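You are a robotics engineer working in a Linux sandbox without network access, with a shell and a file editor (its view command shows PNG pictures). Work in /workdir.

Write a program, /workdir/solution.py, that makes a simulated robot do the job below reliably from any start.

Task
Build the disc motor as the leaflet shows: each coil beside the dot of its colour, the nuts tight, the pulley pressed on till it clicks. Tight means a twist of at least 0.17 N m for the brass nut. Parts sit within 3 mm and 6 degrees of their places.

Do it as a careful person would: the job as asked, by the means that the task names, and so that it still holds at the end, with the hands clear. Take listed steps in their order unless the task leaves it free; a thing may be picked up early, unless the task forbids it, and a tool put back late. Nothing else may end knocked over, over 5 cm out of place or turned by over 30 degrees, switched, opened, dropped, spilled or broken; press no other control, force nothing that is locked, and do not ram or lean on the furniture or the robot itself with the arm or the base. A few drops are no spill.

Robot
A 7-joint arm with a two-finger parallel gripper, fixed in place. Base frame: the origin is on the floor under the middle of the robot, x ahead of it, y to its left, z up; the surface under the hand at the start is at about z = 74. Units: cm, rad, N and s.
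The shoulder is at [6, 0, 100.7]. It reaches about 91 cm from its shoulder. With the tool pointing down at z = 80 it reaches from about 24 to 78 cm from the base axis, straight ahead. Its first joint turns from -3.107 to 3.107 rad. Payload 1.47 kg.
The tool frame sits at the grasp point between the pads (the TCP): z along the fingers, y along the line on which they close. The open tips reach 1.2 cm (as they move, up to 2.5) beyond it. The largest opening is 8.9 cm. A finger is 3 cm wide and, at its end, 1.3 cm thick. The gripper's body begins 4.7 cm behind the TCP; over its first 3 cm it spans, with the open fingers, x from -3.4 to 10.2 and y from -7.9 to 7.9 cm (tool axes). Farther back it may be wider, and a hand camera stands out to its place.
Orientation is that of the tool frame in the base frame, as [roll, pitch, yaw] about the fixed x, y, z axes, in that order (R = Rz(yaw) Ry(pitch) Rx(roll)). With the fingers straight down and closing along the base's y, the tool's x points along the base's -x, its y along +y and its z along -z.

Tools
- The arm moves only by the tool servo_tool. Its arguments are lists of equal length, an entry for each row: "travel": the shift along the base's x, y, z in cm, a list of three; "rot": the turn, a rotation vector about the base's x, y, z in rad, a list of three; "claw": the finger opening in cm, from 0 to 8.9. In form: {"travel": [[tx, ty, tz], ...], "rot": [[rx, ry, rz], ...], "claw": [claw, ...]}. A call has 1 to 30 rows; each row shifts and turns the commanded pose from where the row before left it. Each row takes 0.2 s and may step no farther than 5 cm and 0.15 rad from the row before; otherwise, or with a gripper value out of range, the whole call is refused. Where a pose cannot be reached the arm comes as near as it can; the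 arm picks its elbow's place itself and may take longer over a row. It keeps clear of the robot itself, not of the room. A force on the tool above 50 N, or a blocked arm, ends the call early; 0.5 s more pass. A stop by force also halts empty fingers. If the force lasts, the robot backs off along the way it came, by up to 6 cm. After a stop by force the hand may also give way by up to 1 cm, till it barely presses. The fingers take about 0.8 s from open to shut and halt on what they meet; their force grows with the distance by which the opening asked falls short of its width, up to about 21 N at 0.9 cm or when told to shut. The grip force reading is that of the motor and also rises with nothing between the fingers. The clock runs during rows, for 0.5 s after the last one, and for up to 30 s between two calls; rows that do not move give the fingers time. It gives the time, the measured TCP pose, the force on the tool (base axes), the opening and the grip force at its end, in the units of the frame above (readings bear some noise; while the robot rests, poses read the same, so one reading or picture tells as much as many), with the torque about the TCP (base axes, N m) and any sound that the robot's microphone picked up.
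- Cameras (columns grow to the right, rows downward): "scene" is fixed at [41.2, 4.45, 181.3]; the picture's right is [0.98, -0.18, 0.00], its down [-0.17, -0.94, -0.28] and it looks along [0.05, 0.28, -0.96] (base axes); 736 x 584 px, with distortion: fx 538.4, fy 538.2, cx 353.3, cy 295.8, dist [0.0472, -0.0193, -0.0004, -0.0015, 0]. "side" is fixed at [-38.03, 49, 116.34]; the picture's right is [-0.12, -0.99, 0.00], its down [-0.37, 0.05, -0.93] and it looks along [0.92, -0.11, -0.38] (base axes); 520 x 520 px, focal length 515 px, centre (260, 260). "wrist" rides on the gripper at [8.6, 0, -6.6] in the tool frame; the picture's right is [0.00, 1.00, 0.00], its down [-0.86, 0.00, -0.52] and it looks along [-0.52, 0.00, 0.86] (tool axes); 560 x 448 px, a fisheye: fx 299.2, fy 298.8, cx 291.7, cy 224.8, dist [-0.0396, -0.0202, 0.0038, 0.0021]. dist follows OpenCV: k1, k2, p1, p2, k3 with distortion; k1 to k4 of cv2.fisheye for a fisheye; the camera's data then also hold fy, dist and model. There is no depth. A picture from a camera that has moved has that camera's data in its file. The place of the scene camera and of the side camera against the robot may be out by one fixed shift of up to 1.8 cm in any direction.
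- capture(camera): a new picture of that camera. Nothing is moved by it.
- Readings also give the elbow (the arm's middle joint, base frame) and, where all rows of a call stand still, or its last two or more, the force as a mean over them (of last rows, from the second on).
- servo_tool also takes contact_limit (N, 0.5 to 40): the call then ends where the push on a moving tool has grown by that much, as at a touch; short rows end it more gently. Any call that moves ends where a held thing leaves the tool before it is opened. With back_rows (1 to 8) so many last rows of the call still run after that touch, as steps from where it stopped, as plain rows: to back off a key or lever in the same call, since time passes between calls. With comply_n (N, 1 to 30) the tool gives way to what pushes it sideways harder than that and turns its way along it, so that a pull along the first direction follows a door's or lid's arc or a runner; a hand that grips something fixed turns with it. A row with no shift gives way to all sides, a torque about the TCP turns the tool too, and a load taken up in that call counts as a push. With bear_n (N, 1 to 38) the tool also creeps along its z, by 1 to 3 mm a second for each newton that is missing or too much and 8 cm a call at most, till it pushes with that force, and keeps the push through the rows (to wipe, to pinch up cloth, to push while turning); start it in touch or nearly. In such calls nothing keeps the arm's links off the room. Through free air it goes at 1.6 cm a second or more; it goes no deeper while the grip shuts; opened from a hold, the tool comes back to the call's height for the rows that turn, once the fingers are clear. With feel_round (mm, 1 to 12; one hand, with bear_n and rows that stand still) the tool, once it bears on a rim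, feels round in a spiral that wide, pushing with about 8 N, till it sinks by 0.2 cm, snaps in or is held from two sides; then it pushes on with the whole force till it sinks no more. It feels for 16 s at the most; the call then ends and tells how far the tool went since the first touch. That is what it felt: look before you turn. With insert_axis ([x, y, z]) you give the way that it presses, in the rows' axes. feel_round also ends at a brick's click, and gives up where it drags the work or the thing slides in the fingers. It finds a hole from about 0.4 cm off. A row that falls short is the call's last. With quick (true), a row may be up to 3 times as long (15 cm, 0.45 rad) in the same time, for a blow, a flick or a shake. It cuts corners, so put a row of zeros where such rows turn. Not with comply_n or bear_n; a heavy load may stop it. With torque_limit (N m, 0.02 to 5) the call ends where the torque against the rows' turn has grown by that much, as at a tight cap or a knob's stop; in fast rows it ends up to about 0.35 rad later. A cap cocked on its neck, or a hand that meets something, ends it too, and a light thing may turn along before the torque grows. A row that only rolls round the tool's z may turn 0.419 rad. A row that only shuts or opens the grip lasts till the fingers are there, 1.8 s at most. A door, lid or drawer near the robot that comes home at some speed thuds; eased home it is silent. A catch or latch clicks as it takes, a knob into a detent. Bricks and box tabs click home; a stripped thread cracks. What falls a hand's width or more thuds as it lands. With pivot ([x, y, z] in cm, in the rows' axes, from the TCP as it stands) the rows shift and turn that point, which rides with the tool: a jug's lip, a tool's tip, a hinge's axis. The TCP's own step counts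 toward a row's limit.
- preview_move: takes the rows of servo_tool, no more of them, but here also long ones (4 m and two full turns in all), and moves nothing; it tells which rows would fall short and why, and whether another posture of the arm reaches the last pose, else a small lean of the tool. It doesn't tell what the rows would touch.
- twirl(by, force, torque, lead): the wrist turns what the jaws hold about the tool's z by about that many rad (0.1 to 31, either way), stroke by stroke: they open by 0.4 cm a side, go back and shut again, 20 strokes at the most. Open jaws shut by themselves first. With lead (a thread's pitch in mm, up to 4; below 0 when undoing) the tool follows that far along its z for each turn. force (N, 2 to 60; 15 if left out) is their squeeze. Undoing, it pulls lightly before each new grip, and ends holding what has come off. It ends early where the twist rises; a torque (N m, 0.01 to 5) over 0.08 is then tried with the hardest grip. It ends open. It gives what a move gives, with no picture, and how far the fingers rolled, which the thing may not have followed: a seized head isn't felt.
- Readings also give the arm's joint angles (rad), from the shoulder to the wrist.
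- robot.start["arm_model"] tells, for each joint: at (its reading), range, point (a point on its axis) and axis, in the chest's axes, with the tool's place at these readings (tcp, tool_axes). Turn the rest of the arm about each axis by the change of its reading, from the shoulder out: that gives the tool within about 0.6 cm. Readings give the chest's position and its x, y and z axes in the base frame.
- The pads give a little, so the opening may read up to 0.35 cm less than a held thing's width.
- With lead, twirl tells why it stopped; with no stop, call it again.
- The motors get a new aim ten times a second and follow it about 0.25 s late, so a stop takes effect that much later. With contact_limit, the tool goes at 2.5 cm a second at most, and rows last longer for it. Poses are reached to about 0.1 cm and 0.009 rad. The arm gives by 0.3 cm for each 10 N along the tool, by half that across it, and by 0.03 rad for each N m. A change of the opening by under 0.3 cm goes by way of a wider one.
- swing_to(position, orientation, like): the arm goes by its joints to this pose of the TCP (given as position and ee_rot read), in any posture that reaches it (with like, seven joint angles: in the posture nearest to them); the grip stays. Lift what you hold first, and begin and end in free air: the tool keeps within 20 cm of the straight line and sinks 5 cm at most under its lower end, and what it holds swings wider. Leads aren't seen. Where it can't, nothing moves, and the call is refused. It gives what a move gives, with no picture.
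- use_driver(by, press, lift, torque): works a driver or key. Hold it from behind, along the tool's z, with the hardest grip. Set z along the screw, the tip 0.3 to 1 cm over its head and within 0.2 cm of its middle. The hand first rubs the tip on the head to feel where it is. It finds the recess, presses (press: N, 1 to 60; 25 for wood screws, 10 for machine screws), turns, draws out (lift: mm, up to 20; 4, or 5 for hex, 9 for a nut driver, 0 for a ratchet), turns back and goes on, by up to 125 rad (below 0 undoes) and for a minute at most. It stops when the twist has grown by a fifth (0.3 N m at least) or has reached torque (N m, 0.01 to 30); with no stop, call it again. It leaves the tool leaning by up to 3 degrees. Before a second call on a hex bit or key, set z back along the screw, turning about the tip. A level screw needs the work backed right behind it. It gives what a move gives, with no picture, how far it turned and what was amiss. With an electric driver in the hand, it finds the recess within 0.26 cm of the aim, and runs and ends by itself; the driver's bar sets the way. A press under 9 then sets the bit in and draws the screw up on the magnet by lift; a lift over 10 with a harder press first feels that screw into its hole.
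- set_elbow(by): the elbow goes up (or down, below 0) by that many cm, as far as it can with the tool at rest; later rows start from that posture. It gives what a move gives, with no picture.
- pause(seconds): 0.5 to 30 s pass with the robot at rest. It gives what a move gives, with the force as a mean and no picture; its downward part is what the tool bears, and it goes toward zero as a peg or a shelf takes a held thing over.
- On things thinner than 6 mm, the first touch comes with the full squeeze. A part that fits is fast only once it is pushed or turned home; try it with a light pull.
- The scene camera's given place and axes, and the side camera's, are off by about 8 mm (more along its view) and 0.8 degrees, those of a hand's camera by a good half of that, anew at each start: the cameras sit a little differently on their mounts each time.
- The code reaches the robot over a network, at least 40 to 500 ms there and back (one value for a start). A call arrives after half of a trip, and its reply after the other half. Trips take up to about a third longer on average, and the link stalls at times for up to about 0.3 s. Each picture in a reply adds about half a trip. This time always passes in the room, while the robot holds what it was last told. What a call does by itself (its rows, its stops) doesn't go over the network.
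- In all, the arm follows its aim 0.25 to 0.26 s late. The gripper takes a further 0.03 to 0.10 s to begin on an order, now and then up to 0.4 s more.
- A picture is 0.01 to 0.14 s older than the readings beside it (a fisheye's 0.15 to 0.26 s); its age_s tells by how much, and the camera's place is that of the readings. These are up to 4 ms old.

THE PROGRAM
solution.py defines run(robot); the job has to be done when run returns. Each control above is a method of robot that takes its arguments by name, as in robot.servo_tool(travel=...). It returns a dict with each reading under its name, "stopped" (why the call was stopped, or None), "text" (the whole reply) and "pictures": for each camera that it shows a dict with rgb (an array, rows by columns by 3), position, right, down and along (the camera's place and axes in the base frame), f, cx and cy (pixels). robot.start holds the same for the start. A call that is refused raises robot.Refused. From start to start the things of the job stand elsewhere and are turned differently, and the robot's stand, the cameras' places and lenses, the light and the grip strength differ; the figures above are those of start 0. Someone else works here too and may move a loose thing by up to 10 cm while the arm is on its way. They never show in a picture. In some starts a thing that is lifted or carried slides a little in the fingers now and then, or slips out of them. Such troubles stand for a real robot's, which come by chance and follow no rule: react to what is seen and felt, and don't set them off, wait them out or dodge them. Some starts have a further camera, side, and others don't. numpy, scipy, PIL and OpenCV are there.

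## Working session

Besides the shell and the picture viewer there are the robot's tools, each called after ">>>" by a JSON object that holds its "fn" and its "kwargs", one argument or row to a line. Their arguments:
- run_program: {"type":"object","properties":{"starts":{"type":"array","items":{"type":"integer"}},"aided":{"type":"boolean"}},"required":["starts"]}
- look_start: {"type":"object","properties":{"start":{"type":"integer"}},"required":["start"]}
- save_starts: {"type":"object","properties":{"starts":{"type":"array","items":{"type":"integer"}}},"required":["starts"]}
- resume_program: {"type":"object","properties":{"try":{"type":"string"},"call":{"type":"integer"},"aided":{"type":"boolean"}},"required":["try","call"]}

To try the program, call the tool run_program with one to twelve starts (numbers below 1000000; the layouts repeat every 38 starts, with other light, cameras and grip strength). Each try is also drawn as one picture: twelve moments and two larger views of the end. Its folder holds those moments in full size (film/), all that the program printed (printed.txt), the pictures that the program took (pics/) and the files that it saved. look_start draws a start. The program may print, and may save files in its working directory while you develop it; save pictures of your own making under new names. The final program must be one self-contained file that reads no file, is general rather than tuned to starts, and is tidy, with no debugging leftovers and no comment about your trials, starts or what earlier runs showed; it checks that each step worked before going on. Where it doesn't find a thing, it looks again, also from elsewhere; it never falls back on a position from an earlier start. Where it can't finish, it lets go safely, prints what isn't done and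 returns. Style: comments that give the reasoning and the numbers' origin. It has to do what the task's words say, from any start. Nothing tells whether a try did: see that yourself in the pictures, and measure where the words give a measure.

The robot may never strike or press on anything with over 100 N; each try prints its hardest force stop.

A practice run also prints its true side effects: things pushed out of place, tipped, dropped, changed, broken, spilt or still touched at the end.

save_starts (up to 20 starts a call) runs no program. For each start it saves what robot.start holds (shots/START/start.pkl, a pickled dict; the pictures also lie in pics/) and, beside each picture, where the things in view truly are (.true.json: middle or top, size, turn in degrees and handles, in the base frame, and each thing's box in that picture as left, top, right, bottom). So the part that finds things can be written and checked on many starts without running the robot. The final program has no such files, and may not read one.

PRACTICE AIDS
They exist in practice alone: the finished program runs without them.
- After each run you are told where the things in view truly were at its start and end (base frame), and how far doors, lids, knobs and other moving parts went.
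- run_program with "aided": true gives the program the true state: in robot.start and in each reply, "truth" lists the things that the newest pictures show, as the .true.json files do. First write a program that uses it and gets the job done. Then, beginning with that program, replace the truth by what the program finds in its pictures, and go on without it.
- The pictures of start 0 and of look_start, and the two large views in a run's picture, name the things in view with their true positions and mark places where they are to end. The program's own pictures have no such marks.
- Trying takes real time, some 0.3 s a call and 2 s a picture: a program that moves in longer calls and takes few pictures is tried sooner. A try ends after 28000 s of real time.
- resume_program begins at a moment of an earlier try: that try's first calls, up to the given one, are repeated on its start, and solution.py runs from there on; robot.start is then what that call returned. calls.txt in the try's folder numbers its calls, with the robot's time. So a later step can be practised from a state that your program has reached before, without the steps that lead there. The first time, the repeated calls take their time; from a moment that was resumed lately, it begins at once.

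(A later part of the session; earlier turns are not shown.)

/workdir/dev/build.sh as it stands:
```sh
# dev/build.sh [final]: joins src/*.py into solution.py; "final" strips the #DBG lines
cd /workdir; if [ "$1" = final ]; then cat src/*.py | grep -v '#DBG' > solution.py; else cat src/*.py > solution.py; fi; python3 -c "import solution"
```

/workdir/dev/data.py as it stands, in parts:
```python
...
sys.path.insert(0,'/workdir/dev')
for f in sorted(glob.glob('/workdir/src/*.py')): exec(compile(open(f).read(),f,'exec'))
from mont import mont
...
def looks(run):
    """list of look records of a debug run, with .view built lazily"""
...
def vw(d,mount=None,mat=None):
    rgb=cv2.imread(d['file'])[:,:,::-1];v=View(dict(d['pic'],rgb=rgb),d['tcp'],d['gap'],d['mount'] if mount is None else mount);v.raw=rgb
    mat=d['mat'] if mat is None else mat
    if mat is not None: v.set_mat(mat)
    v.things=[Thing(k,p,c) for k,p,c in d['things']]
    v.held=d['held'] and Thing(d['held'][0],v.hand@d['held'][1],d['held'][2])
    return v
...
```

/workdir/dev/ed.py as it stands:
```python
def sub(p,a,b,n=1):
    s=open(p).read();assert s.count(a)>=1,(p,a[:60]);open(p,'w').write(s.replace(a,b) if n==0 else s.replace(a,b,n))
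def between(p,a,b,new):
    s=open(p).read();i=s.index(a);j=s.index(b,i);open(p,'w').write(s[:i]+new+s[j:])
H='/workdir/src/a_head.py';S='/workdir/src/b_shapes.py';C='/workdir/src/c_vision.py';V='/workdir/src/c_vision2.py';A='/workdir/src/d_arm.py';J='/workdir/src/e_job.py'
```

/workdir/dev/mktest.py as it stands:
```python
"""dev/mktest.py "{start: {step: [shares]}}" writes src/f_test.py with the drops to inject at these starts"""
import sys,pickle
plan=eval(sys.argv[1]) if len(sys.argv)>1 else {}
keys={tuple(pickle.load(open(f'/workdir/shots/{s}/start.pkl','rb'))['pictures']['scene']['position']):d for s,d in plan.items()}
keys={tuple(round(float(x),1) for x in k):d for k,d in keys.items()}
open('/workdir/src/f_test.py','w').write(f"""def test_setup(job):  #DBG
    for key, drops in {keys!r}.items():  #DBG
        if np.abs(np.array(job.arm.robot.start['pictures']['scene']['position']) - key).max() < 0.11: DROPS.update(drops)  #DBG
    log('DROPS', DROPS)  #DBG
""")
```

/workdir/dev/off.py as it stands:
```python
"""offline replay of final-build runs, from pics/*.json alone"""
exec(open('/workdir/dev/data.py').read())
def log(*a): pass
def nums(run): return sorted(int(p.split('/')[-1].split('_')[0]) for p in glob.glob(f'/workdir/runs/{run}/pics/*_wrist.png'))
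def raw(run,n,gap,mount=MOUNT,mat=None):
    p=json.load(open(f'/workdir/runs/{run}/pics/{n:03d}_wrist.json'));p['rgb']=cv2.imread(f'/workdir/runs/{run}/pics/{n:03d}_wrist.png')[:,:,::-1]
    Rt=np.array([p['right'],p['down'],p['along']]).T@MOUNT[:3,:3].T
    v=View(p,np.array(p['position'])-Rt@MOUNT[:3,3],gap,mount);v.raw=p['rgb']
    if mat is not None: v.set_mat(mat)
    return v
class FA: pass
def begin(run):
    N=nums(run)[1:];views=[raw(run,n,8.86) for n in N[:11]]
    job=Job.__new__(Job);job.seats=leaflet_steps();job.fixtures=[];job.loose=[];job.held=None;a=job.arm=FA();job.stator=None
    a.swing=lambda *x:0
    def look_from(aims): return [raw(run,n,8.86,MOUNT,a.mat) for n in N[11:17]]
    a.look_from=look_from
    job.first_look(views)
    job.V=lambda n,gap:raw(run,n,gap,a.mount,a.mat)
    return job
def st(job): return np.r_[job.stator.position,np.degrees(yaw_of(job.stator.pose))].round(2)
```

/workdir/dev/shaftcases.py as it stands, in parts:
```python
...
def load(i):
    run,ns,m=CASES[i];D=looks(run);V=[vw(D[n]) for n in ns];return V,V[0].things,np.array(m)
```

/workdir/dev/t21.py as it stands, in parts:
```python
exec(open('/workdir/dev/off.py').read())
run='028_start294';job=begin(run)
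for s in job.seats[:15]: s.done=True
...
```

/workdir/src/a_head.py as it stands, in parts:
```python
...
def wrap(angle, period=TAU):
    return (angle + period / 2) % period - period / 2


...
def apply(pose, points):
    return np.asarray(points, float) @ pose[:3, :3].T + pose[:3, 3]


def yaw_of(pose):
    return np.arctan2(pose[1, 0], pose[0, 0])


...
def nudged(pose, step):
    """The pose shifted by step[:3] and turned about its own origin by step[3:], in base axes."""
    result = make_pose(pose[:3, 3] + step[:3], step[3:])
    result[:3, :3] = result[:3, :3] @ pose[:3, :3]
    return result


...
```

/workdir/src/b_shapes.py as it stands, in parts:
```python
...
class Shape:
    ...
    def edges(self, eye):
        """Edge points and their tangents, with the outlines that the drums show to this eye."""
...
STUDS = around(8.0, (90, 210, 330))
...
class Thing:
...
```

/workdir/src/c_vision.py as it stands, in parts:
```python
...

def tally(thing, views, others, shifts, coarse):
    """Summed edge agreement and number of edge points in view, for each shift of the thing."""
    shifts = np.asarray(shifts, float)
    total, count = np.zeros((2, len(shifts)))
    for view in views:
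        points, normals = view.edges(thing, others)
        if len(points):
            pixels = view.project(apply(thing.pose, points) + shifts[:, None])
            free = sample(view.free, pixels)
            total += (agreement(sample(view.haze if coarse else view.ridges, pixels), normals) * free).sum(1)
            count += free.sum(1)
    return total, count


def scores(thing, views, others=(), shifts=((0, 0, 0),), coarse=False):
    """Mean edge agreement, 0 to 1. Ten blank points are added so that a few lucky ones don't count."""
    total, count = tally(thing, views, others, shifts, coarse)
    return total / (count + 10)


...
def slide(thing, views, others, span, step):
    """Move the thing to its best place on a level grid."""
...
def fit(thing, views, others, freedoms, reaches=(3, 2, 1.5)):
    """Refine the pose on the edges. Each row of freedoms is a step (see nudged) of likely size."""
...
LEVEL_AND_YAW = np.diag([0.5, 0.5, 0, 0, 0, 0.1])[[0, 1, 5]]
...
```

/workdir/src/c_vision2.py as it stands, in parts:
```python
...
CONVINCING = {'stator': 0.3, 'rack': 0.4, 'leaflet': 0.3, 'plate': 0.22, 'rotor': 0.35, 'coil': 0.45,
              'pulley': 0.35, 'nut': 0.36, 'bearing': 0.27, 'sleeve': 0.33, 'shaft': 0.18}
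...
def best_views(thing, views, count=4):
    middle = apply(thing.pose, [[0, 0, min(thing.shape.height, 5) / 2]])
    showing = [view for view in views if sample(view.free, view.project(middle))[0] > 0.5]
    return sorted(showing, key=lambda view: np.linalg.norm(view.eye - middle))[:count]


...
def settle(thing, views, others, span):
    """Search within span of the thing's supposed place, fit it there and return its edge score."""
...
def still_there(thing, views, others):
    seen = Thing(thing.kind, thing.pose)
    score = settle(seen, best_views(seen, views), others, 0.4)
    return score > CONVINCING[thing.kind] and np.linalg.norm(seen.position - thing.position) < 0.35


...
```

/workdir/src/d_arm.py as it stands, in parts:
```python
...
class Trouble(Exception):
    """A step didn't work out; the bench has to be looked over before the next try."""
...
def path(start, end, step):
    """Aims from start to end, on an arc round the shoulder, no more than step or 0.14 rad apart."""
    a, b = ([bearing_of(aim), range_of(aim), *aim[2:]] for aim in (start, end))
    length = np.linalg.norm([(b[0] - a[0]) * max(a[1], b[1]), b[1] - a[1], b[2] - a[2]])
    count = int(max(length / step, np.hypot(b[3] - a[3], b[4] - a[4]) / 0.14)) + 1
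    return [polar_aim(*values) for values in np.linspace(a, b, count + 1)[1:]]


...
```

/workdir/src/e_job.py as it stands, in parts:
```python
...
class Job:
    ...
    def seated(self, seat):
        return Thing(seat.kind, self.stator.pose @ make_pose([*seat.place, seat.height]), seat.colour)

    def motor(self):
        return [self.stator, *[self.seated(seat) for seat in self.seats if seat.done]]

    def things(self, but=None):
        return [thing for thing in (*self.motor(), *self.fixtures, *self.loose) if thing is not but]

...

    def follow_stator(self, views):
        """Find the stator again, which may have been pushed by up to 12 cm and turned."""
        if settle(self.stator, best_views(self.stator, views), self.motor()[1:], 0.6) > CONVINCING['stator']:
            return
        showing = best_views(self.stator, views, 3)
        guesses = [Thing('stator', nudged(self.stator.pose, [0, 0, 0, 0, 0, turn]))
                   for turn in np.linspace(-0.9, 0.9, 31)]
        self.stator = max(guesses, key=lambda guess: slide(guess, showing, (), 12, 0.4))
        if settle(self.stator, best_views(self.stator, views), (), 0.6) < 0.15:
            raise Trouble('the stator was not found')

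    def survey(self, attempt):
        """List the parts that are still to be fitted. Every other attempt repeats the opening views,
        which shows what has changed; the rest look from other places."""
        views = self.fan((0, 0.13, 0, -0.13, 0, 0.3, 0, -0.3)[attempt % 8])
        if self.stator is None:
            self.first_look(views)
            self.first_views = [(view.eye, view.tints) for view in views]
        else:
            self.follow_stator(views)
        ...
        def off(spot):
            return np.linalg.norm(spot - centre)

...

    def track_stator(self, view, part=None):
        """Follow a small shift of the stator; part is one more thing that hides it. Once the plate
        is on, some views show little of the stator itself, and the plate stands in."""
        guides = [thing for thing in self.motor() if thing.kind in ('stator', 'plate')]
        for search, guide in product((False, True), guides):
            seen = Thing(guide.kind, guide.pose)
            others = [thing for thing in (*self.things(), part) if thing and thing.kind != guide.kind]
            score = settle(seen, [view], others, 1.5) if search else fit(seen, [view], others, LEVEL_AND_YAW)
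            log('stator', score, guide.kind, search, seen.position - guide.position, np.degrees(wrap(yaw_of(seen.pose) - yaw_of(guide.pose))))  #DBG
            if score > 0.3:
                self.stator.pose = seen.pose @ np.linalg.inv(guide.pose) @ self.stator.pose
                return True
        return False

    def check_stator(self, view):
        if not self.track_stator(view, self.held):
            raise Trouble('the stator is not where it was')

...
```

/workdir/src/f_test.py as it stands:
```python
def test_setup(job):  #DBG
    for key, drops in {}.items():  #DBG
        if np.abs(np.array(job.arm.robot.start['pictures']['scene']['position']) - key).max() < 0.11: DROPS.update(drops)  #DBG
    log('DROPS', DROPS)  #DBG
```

View /workdir/v/a.png

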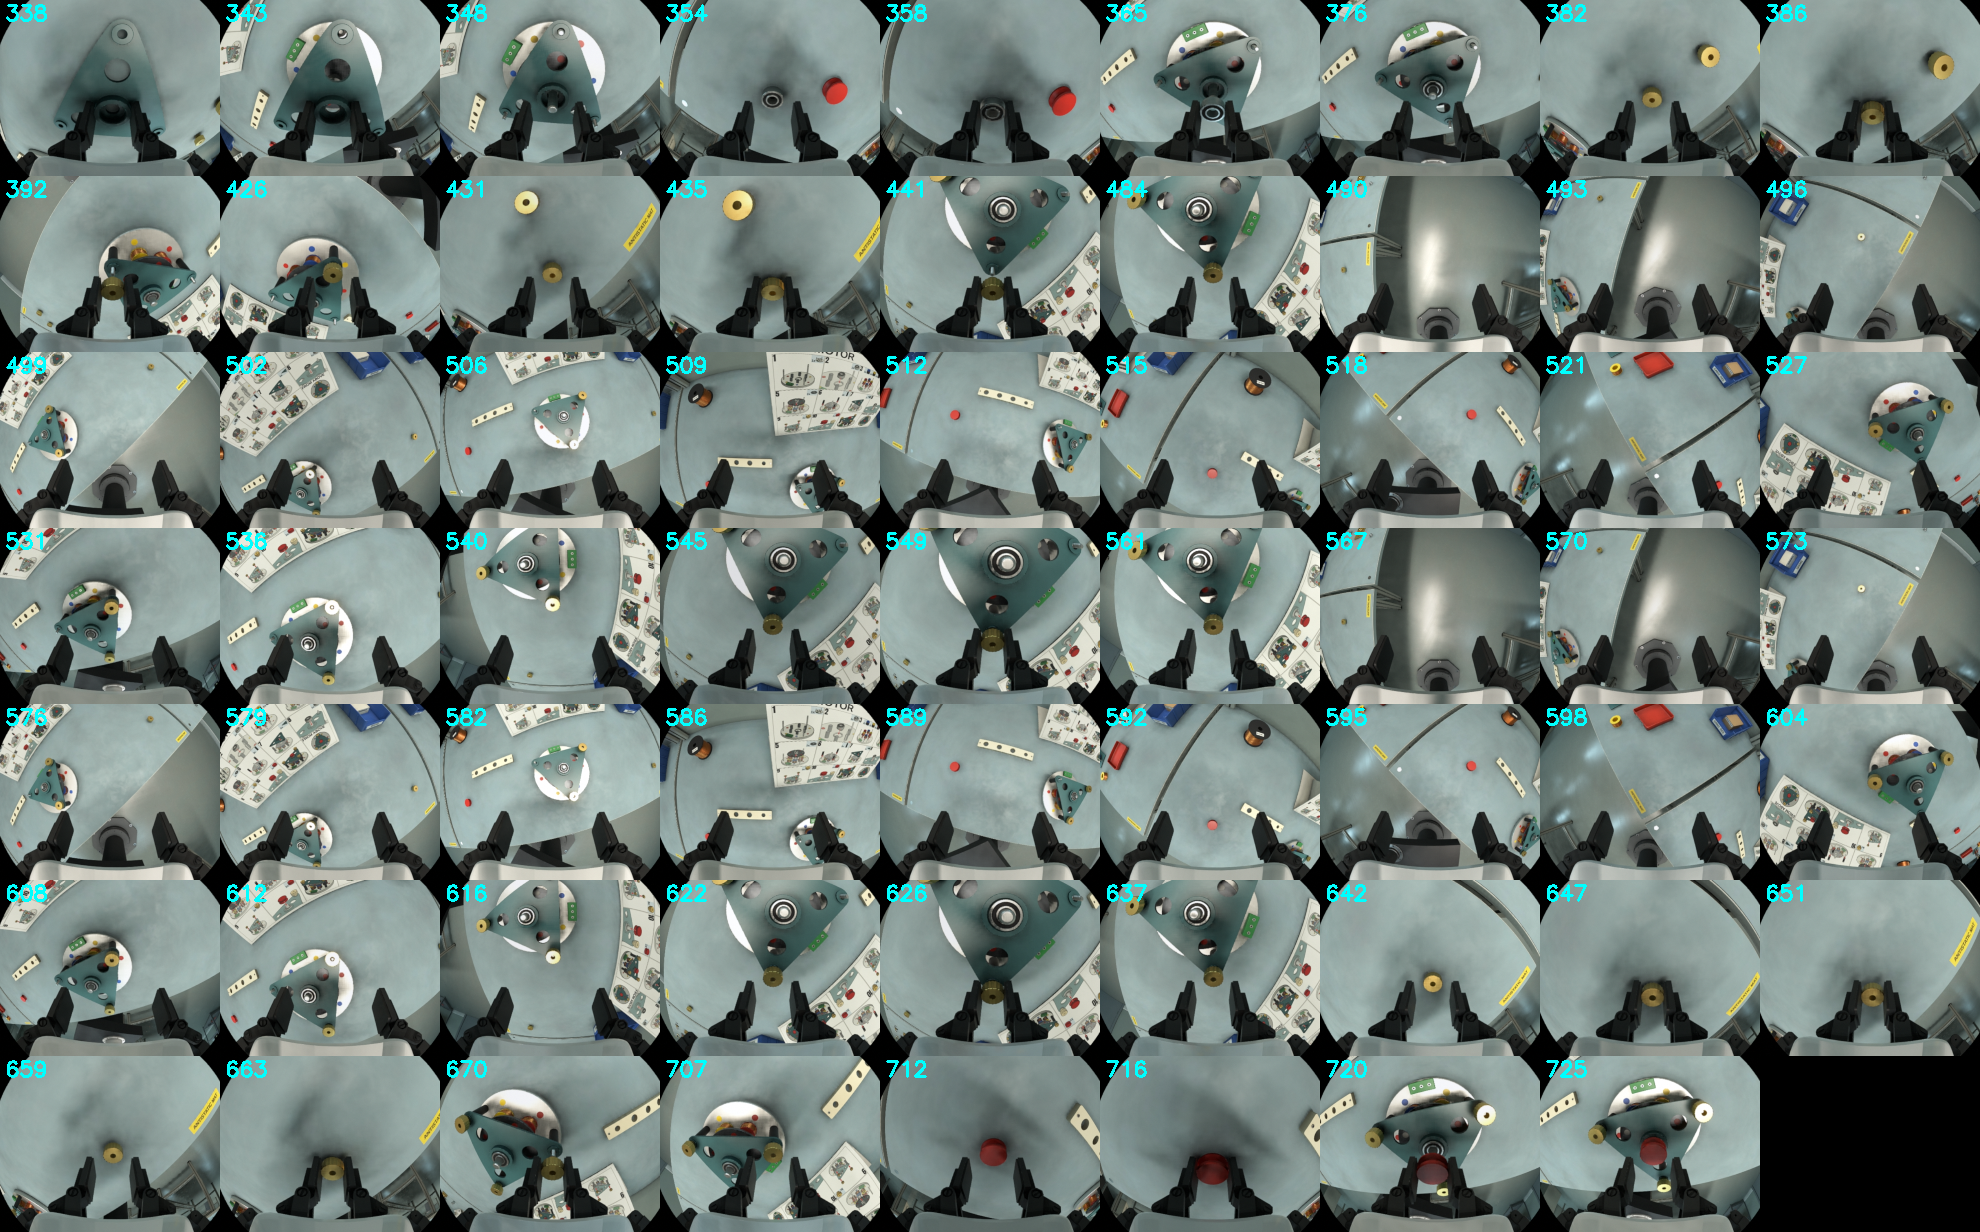

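```bash
cd /workdir && cat > /tmp/e.py <<'E'
exec(open('dev/ed.py').read())
s=open(J).read()
a=s.index('    def follow_stator(self, views):');b=s.index('    def survey(self, attempt):')
print(s[a:b])
s=s[:a]+'''    def follow_stator(self, views):
        """Find the motor again, which may have been pushed by up to 12 cm and turned."""
        guide = self.guides()[-1]
        seen, others = Thing(guide.kind, guide.pose), [t for t in self.motor() if t.kind != guide.kind]
        if settle(seen, best_views(seen, views), others, 0.6) < CONVINCING['stator']:
            showing = best_views(guide, views, 3)
            guesses = [Thing(guide.kind, nudged(guide.pose, [0, 0, 0, 0, 0, turn]))
                       for turn in np.linspace(-0.9, 0.9, 31)]
            seen = max(guesses, key=lambda guess: slide(guess, showing, (), 12, 0.4))
            # Half the usual score will do, as fitted and fallen parts hide some of its edges.
            if settle(seen, best_views(seen, views), (), 0.6) < CONVINCING['stator'] / 2:
                raise Trouble('the stator was not found')
        self.stator.pose = seen.pose @ np.linalg.inv(guide.pose) @ self.stator.pose

'''+s[b:]
a=s.index('    def track_stator(self, view');b=s.index('    def check_stator(self, view):')
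print(s[a:b])
open(J,'w').write(s)
sub(J,'''    def things(self, but=None):''','''    def guides(self):
        """What tells where the motor is: the stator and, once it is on, the plate that hides most of it."""
        return [thing for thing in self.motor() if thing.kind in ('stator', 'plate')]

    def things(self, but=None):''')
E
python3 /tmp/e.py
```

```text
    def follow_stator(self, views):
        """Find the stator again, which may have been pushed by up to 12 cm and turned."""
        if settle(self.stator, best_views(self.stator, views), self.motor()[1:], 0.6) > CONVINCING['stator']:
            return
        showing = best_views(self.stator, views, 3)
        guesses = [Thing('stator', nudged(self.stator.pose, [0, 0, 0, 0, 0, turn]))
                   for turn in np.linspace(-0.9, 0.9, 31)]
        self.stator = max(guesses, key=lambda guess: slide(guess, showing, (), 12, 0.4))
        if settle(self.stator, best_views(self.stator, views), (), 0.6) < 0.15:
            raise Trouble('the stator was not found')


    def track_stator(self, view, part=None):
        """Follow a small shift of the stator; part is one more thing that hides it. Once the plate
        is on, some views show little of the stator itself, and the plate stands in."""
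        guides = [thing for thing in self.motor() if thing.kind in ('stator', 'plate')]
        for search, guide in product((False, True), guides):
            seen = Thing(guide.kind, guide.pose)
            others = [thing for thing in (*self.things(), part) if thing and thing.kind != guide.kind]
            score = settle(seen, [view], others, 1.5) if search else fit(seen, [view], others, LEVEL_AND_YAW)
            log('stator', score, guide.kind, search, seen.position - guide.position, np.degrees(wrap(yaw_of(seen.pose) - yaw_of(guide.pose))))  #DBG
            if score > 0.3:
                self.stator.pose = seen.pose @ np.linalg.inv(guide.pose) @ self.stator.pose
                return True
        return False
```

```bash
cd /workdir && cat > dev/t22.py <<'E'
exec(open('/workdir/dev/off.py').read())
import os
R=[]
for run in sorted(os.listdir('runs')):
    if not run.startswith(sys.argv[1]) or not os.path.exists(f'runs/{run}/looks.pkl'): continue
    for d in looks(run)[1:]:
        T={k:p for k,p,c in d['things'][::-1]}
        if 'plate' not in T or 'file' not in d or T['plate'][2,3]<80 or np.hypot(*(d['tcp']-T['stator'][:3,3])[:2])>9.5 or d['gap']>5: continue
        v=vw(d);out=[]
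        for k in ('stator','plate'):
            g=Thing(k,T[k]);seen=Thing(k,T[k]);others=[t for t in (*v.things,v.held) if t and t.kind!=k]
            sc=fit(seen,[v],others,LEVEL_AND_YAW);n=tally(seen,[v],others,[[0,0,0]],False)[1][0]
            out.append((sc,n,apply(seen.pose@np.linalg.inv(g.pose)@T['stator'],[(*p,0) for p in STUDS])))
        R.append((out[0][1],out[0][0],out[1][1],out[1][0],np.linalg.norm(out[0][2]-out[1][2],axis=1).max()))
R=np.array(sorted(R));print(len(R))
for r in R[:22]: print(r.round(2))
print('rest: max disagreement',R[22:,4].max().round(2),np.median(R[22:,4]).round(2),'plate min',R[:,3].min().round(2),np.percentile(R[:,3],[5,50]).round(2),'stator min',R[22:,1].min())
E
(python3 dev/t22.py 026 > /tmp/a.txt &  python3 dev/t22.py 027 > /tmp/b.txt; wait); paste /tmp/a.txt /tmp/b.txt
```

```text
80	88
[ 60.     0.37 333.5    0.33   0.14]	[49.19  0.5   0.    0.    0.14]
[ 74.     0.64 286.04   0.4    0.07]	[ 56.     0.41 266.23   0.34   0.12]
[ 78.     0.67 376.86   0.39   0.07]	[67.31  0.56 10.22  0.44  0.1 ]
[ 81.     0.68 260.25   0.42   0.09]	[ 70.     0.31 280.95   0.3    0.17]
[ 84.     0.4  371.28   0.34   0.08]	[ 73.     0.65 188.53   0.36   0.12]
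[ 85.     0.66 261.25   0.44   0.15]	[ 73.     0.69 268.     0.4    0.02]
[ 86.     0.64 314.28   0.41   0.1 ]	[ 75.     0.6  276.82   0.42   0.13]
[ 87.     0.57 423.72   0.44   0.07]	[ 75.     0.6  372.72   0.4    0.13]
[ 88.     0.59 424.06   0.42   0.08]	[ 75.     0.67 356.2    0.37   0.01]
[ 88.     0.66 316.57   0.42   0.13]	[ 75.     0.68 261.27   0.41   0.11]
[ 91.     0.59 428.     0.44   0.08]	[ 76.     0.68 277.53   0.44   0.09]
[ 92.     0.55 422.     0.43   0.06]	[ 76.     0.7  320.19   0.38   0.11]
[ 92.     0.56 419.     0.42   0.08]	[ 77.     0.64 215.75   0.47   0.12]
[ 93.66   0.28 384.     0.34   0.15]	[ 78.     0.67 370.47   0.41   0.08]
[ 94.     0.6  422.     0.4    0.05]	[ 80.     0.75 273.     0.45   0.08]
[ 95.     0.46 393.     0.39   0.08]	[80.12  0.4  12.72  0.2   0.12]
[ 97.     0.47 409.69   0.45   0.05]	[ 81.     0.71 268.09   0.42   0.12]
[ 97.     0.52 429.     0.4    0.09]	[ 81.     0.72 344.25   0.39   0.11]
[ 97.     0.65 280.07   0.39   0.12]	[ 81.     0.76 338.27   0.41   0.08]
[ 98.     0.48 372.98   0.43   0.07]	[ 82.     0.72 267.     0.42   0.1 ]
[ 98.     0.65 333.7    0.42   0.05]	[ 82.85   0.72 335.62   0.42   0.12]
[ 99.     0.51 428.75   0.4    0.04]	[ 85.44   0.53 418.23   0.42   0.09]
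rest: max disagreement 0.23 0.1 plate min 0.33 [0.35 0.4 ] stator min 0.35383818431084363	rest: max disagreement 0.16 0.09 plate min 0.0 [0.33 0.41] stator min 0.2669620286971604
```

```bash
cd /workdir && cat > /tmp/e.py <<'E'
exec(open('dev/ed.py').read())
s=open(J).read()
a=s.index('    def track_stator(self, view');b=s.index('    def check_stator(self, view):')
s=s[:a]+'''    def track_stator(self, view, part=None):
        """Follow a small shift of the stator; part is one more thing that hides it."""
        def others(guide):
            return [thing for thing in (*self.things(), part) if thing and thing.kind != guide.kind]

        # Under 65 edge points (the rim alone has 90) are little more than an arc, which fits at any turn.
        ample = [guide for guide in self.guides() if tally(guide, [view], others(guide))[1][0] > 65]
        for search, guide in product((False, True), ample or self.guides()):
            seen, rest = Thing(guide.kind, guide.pose), others(guide)
            score = settle(seen, [view], rest, 1.5) if search else fit(seen, [view], rest, LEVEL_AND_YAW)
            log('stator', score, guide.kind, search, seen.position - guide.position, np.degrees(wrap(yaw_of(seen.pose) - yaw_of(guide.pose))))  #DBG
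            if score > CONVINCING[guide.kind if search else 'stator']:
                self.stator.pose = seen.pose @ np.linalg.inv(guide.pose) @ self.stator.pose
                return True
        return False

'''+s[b:]
open(J,'w').write(s)
import glob
for f in glob.glob('src/*.py'):
    t=open(f).read()
    if 'def tally(thing, views, others, shifts, coarse):' in t:
        open(f,'w').write(t.replace('def tally(thing, views, others, shifts, coarse):','def tally(thing, views, others, shifts=((0, 0, 0),), coarse=False):'))
E
python3 /tmp/e.py; cat > dev/t23.py <<'E'
exec(open('/workdir/dev/off.py').read())
run=sys.argv[1];job=begin(run);N=nums(run);rng=np.random.default_rng(0)
for s in job.seats[:15]: s.done=True
seq,fans={'028_start294':([(511,549)],(555,593,630)),'028_start283':([(441,484),(549,561),(626,637)],(490,567))}[run]
p0=job.stator.pose.copy()
for a,b in seq:
    job.track_stator(job.V(a,2.45));s0=st(job)
    v=job.V(b,3.75);seat=job.seats[15];ok=job.track_stator(v,job.seated(seat));seen=job.seated(seat)
    print(run,b,ok,s0,st(job),still_there(job.seated(seat),[v],job.things()),settle(seen,[v],job.things(),.4).round(2),(seen.position-job.seated(seat).position).round(2))
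good=job.stator.pose.copy()
for a in fans:
    views=[job.V(n,8.86) for n in N[N.index(a):][:11]]
    for sc in (0,0.1,0.15,0.3,1,1):
        d=rng.uniform(-1,1,3)*[7,7,0.7]*sc
        job.stator.pose=nudged(good,[*d[:2],0,0,0,d[2]]);t=time.time()
        try: job.follow_stator(views)
        except Trouble as e: print(e)
        print(a,d.round(2),st(job),round(time.time()-t,1))
E
(python3 dev/t23.py 028_start294 > /tmp/a.txt &  python3 dev/t23.py 028_start283 > /tmp/b.txt; wait); cat /tmp/a.txt /tmp/b.txt
```

```text
028_start294 549 True [ 41.29  26.97  73.99 146.09] [ 41.42  26.84  73.99 145.56] True 0.54 [-0.06 -0.22  0.  ]
555 [ 0. -0. -0.] [ 41.5   26.85  73.99 144.73] 0.7
555 [-0.68  0.44  0.06] [ 41.47  26.88  73.99 144.59] 1.0
555 [0.22 0.48 0.01] [ 41.5   26.86  73.99 144.76] 0.7
555 [ 1.83  1.33 -0.21] [ 41.49  26.86  73.99 144.69] 49.4
555 [ 5.   -6.53  0.32] [ 41.49  26.86  73.99 144.68] 47.2
555 [-4.54  5.08  0.06] [ 41.5   26.85  73.99 144.64] 44.3
593 [-0. -0. -0.] [ 41.49  26.87  73.99 144.7 ] 0.4
593 [-0.53  0.24  0.02] [ 41.49  26.87  73.99 144.77] 0.6
593 [ 0.24 -0.24  0.1 ] [ 41.48  26.86  73.99 144.58] 0.6
593 [2.02 0.78 0.06] [ 41.49  26.87  73.99 144.75] 37.5
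593 [ 2.64 -1.56 -0.51] [ 41.49  26.87  73.99 144.77] 32.7
593 [ 3.1   0.35 -0.27] [ 41.49  26.87  73.99 144.73] 38.3
630 [-0.  0.  0.] [ 41.46  26.84  73.99 144.69] 0.6
630 [-0.2   0.1  -0.02] [ 41.46  26.85  73.99 144.74] 0.6
630 [ 0.2  -0.34 -0.02] [ 41.47  26.85  73.99 144.69] 0.6
630 [ 1.64 -1.15  0.05] [ 41.46  26.85  73.99 144.75] 30.6
630 [-5.82  4.66  0.4 ] [ 41.46  26.85  73.99 144.65] 29.5
630 [-3.65  5.27 -0.62] [ 41.46  26.84  73.99 144.67] 26.9
028_start283 484 True [ 48.92  21.62  74.   138.56] [ 48.98  21.56  74.   138.06] True 0.54 [-0.05  0.08  0.  ]
028_start283 561 True [ 48.99  21.56  74.   138.17] [ 49.02  21.52  74.   138.02] True 0.57 [-0.1   0.11  0.  ]
028_start283 637 True [ 48.97  21.57  74.   138.17] [ 48.96  21.57  74.   138.3 ] True 0.57 [-0.05 -0.03  0.  ]
490 [ 0. -0. -0.] [ 48.96  21.58  74.   137.81] 0.7
490 [-0.68  0.44  0.06] [ 48.95  21.58  74.   137.78] 0.7
490 [0.22 0.48 0.01] [ 48.95  21.58  74.   137.76] 0.7
490 [ 1.83  1.33 -0.21] [ 48.95  21.59  74.   137.69] 48.3
490 [ 5.   -6.53  0.32] [ 48.95  21.58  74.   137.7 ] 45.9
490 [-4.54  5.08  0.06] [ 48.95  21.59  74.   137.67] 44.6
567 [-0. -0. -0.] [ 48.95  21.59  74.   137.79] 0.7
567 [-0.53  0.24  0.02] [ 48.95  21.6   74.   137.81] 0.7
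567 [ 0.24 -0.24  0.1 ] [ 48.96  21.59  74.   137.62] 0.6
567 [2.02 0.78 0.06] [ 48.95  21.6   74.   137.72] 38.0
567 [ 2.64 -1.56 -0.51] [ 48.96  21.6   74.   137.62] 33.3
567 [ 3.1   0.35 -0.27] [ 48.96  21.6   74.   137.64] 38.0
```

```bash
cd /workdir && python3 dev/mktest.py; bash dev/build.sh final; python3 dev/lint.py; awk 'length>112' solution.py; diff dev/final_v1.py solution.py; cp solution.py dev/final_v2.py
```

```text
found log(
371c371
< def tally(thing, views, others, shifts, coarse):
---
> def tally(thing, views, others, shifts=((0, 0, 0),), coarse=False):
1241a1242,1245
>     def guides(self):
>         """What tells where the motor is: the stator and, once it is on, the plate that hides most of it."""
>         return [thing for thing in self.motor() if thing.kind in ('stator', 'plate')]
> 
1371,1379c1375,1386
<         """Find the stator again, which may have been pushed by up to 12 cm and turned."""
<         if settle(self.stator, best_views(self.stator, views), self.motor()[1:], 0.6) > CONVINCING['stator']:
<             return
<         showing = best_views(self.stator, views, 3)
<         guesses = [Thing('stator', nudged(self.stator.pose, [0, 0, 0, 0, 0, turn]))
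<                    for turn in np.linspace(-0.9, 0.9, 31)]
<         self.stator = max(guesses, key=lambda guess: slide(guess, showing, (), 12, 0.4))
<         if settle(self.stator, best_views(self.stator, views), (), 0.6) < 0.15:
<             raise Trouble('the stator was not found')
---
>         """Find the motor again, which may have been pushed by up to 12 cm and turned."""
>         guide = self.guides()[-1]
>         seen, others = Thing(guide.kind, guide.pose), [t for t in self.motor() if t.kind != guide.kind]
>         if settle(seen, best_views(seen, views), others, 0.6) < CONVINCING['stator']:
>             showing = best_views(guide, views, 3)
>             guesses = [Thing(guide.kind, nudged(guide.pose, [0, 0, 0, 0, 0, turn]))
>                        for turn in np.linspace(-0.9, 0.9, 31)]
>             seen = max(guesses, key=lambda guess: slide(guess, showing, (), 12, 0.4))
>             # Half the usual score will do, as fitted and fallen parts hide some of its edges.
>             if settle(seen, best_views(seen, views), (), 0.6) < CONVINCING['stator'] / 2:
>                 raise Trouble('the stator was not found')
>         self.stator.pose = seen.pose @ np.linalg.inv(guide.pose) @ self.stator.pose
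1488,1495c1495,1504
<         """Follow a small shift of the stator; part is one more thing that hides it. Once the plate
<         is on, some views show little of the stator itself, and the plate stands in."""
<         guides = [thing for thing in self.motor() if thing.kind in ('stator', 'plate')]
<         for search, guide in product((False, True), guides):
<             seen = Thing(guide.kind, guide.pose)
<             others = [thing for thing in (*self.things(), part) if thing and thing.kind != guide.kind]
<             score = settle(seen, [view], others, 1.5) if search else fit(seen, [view], others, LEVEL_AND_YAW)
<             if score > 0.3:
---
>         """Follow a small shift of the stator; part is one more thing that hides it."""
>         def others(guide):
>             return [thing for thing in (*self.things(), part) if thing and thing.kind != guide.kind]
> 
>         # Under 65 edge points (the rim alone has 90) are little more than an arc, which fits at any turn.
>         ample = [guide for guide in self.guides() if tally(guide, [view], others(guide))[1][0] > 65]
>         for search, guide in product((False, True), ample or self.guides()):
>             seen, rest = Thing(guide.kind, guide.pose), others(guide)
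>             score = settle(seen, [view], rest, 1.5) if search else fit(seen, [view], rest, LEVEL_AND_YAW)
>             if score > CONVINCING[guide.kind if search else 'stator']:
```

```bash
cd /workdir && cat > dev/t24.py <<'E'
exec(open('/workdir/dev/off.py').read())
run=sys.argv[1];job=begin(run);N=nums(run);rng=np.random.default_rng(1)
for s in job.seats[:int(sys.argv[2])]: s.done=True
Z=[json.load(open(f'runs/{run}/pics/{n:03d}_wrist.json'))['position'][2] for n in N]
i=next(i for i in range(20,len(N)) if min(Z[i:i+10])>100)
views=[job.V(n,8.86) for n in N[i:i+11]];good=job.stator.pose.copy();print(run,N[i],st(job))
for sc in (0,0.3,1,1):
    d=rng.uniform(-1,1,3)*[7,7,0.7]*sc
    job.stator.pose=nudged(good,[*d[:2],0,0,0,d[2]]);t=time.time()
    try: job.follow_stator(views)
    except Trouble as e: print(e)
    print(d.round(2),st(job),round(time.time()-t,1),scores(job.stator,best_views(job.stator,views))[0].round(2))
E
(python3 dev/t24.py 028_start268 10 > /tmp/a.txt &  python3 dev/t24.py 028_start277 12 > /tmp/b.txt; wait); cat /tmp/a.txt /tmp/b.txt
```

```text
028_start268 322 [ 49.89  22.17  73.96 -43.21]
[ 0.  0. -0.] [ 49.9   22.18  73.96 -43.28] 0.5 0.22
[ 1.88 -0.79 -0.03] [ 49.91  22.17  73.96 -43.29] 58.8 0.22
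[ 4.59 -1.27  0.07] [ 49.91  22.17  73.96 -43.28] 59.7 0.22
[-6.61  3.55  0.05] [ 49.91  22.18  73.96 -43.29] 67.7 0.22
028_start277 364 [ 46.    28.81  73.94 -48.07]
[ 0.  0. -0.] [ 46.03  28.81  73.94 -48.05] 0.5 0.16
[ 1.88 -0.79 -0.03] [ 46.03  28.81  73.94 -48.07] 58.2 0.16
[ 4.59 -1.27  0.07] [ 46.03  28.81  73.94 -48.07] 59.4 0.16
[-6.61  3.55  0.05] [ 46.03  28.81  73.94 -48.07] 68.4 0.16
```

```bash
cd /workdir && cat > /tmp/e.py <<'E'
exec(open('dev/ed.py').read())
s=open(J).read()
a=s.index('    def follow_stator(self, views):');b=s.index('    def survey(self, attempt):')
s=s[:a]+'''    def follow_stator(self, views):
        """Find the motor again, which may have been pushed by up to 12 cm and turned."""
        def refine(guess):
            others = [Thing(thing.kind, guess.pose @ back @ thing.pose)
                      for thing in self.motor() if thing.kind != guide.kind]
            return settle(guess, best_views(guess, views), others, 0.6)

        guide = self.guides()[-1]
        seen, back = Thing(guide.kind, guide.pose), np.linalg.inv(guide.pose)
        if refine(seen) < CONVINCING['stator']:
            showing = best_views(guide, views, 3)
            guesses = [Thing(guide.kind, nudged(guide.pose, [0, 0, 0, 0, 0, turn]))
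                       for turn in np.linspace(-0.9, 0.9, 31)]
            seen = max(guesses, key=lambda guess: slide(guess, showing, (), 12, 0.4))
            # For the best of all places half the usual score will do: a fallen part may lie on it.
            if refine(seen) < CONVINCING['stator'] / 2:
                raise Trouble('the stator was not found')
        self.stator.pose = seen.pose @ back @ self.stator.pose

'''+s[b:]
open(J,'w').write(s)
E
python3 /tmp/e.py; sed -i 's/for sc in (0,0.3,1,1):/for sc in (0,0.1,1):/' dev/t24.py; sed -i 's/for sc in (0,0.1,0.15,0.3,1,1):/for sc in (0,0.15,1):/; s/(555,593,630)/(555,)/' dev/t23.py
(python3 dev/t24.py 028_start277 12 > /tmp/a.txt &  python3 dev/t23.py 028_start294 > /tmp/b.txt; wait); cat /tmp/a.txt /tmp/b.txt; bash dev/build.sh final; python3 dev/lint.py; awk 'length>112' solution.py; cp solution.py dev/final_v2.py; grep -c DBG solution.py
```

```text
028_start277 364 [ 46.    28.81  73.94 -48.07]
[ 0.  0. -0.] [ 46.03  28.81  73.94 -48.05] 0.4 0.16
[ 0.63 -0.26 -0.01] [ 46.02  28.82  73.94 -48.05] 0.4 0.16
[ 4.59 -1.27  0.07] [ 46.03  28.81  73.94 -48.05] 62.3 0.16
028_start294 549 True [ 41.29  26.97  73.99 146.09] [ 41.42  26.84  73.99 145.56] True 0.54 [-0.06 -0.22  0.  ]
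555 [ 0. -0. -0.] [ 41.5   26.85  73.99 144.73] 0.7
555 [-1.02  0.66  0.09] [ 41.42  26.96  73.99 144.7 ] 0.6
555 [1.49 3.21 0.06] [ 41.5   26.86  73.99 144.79] 39.2
found log(
0
```

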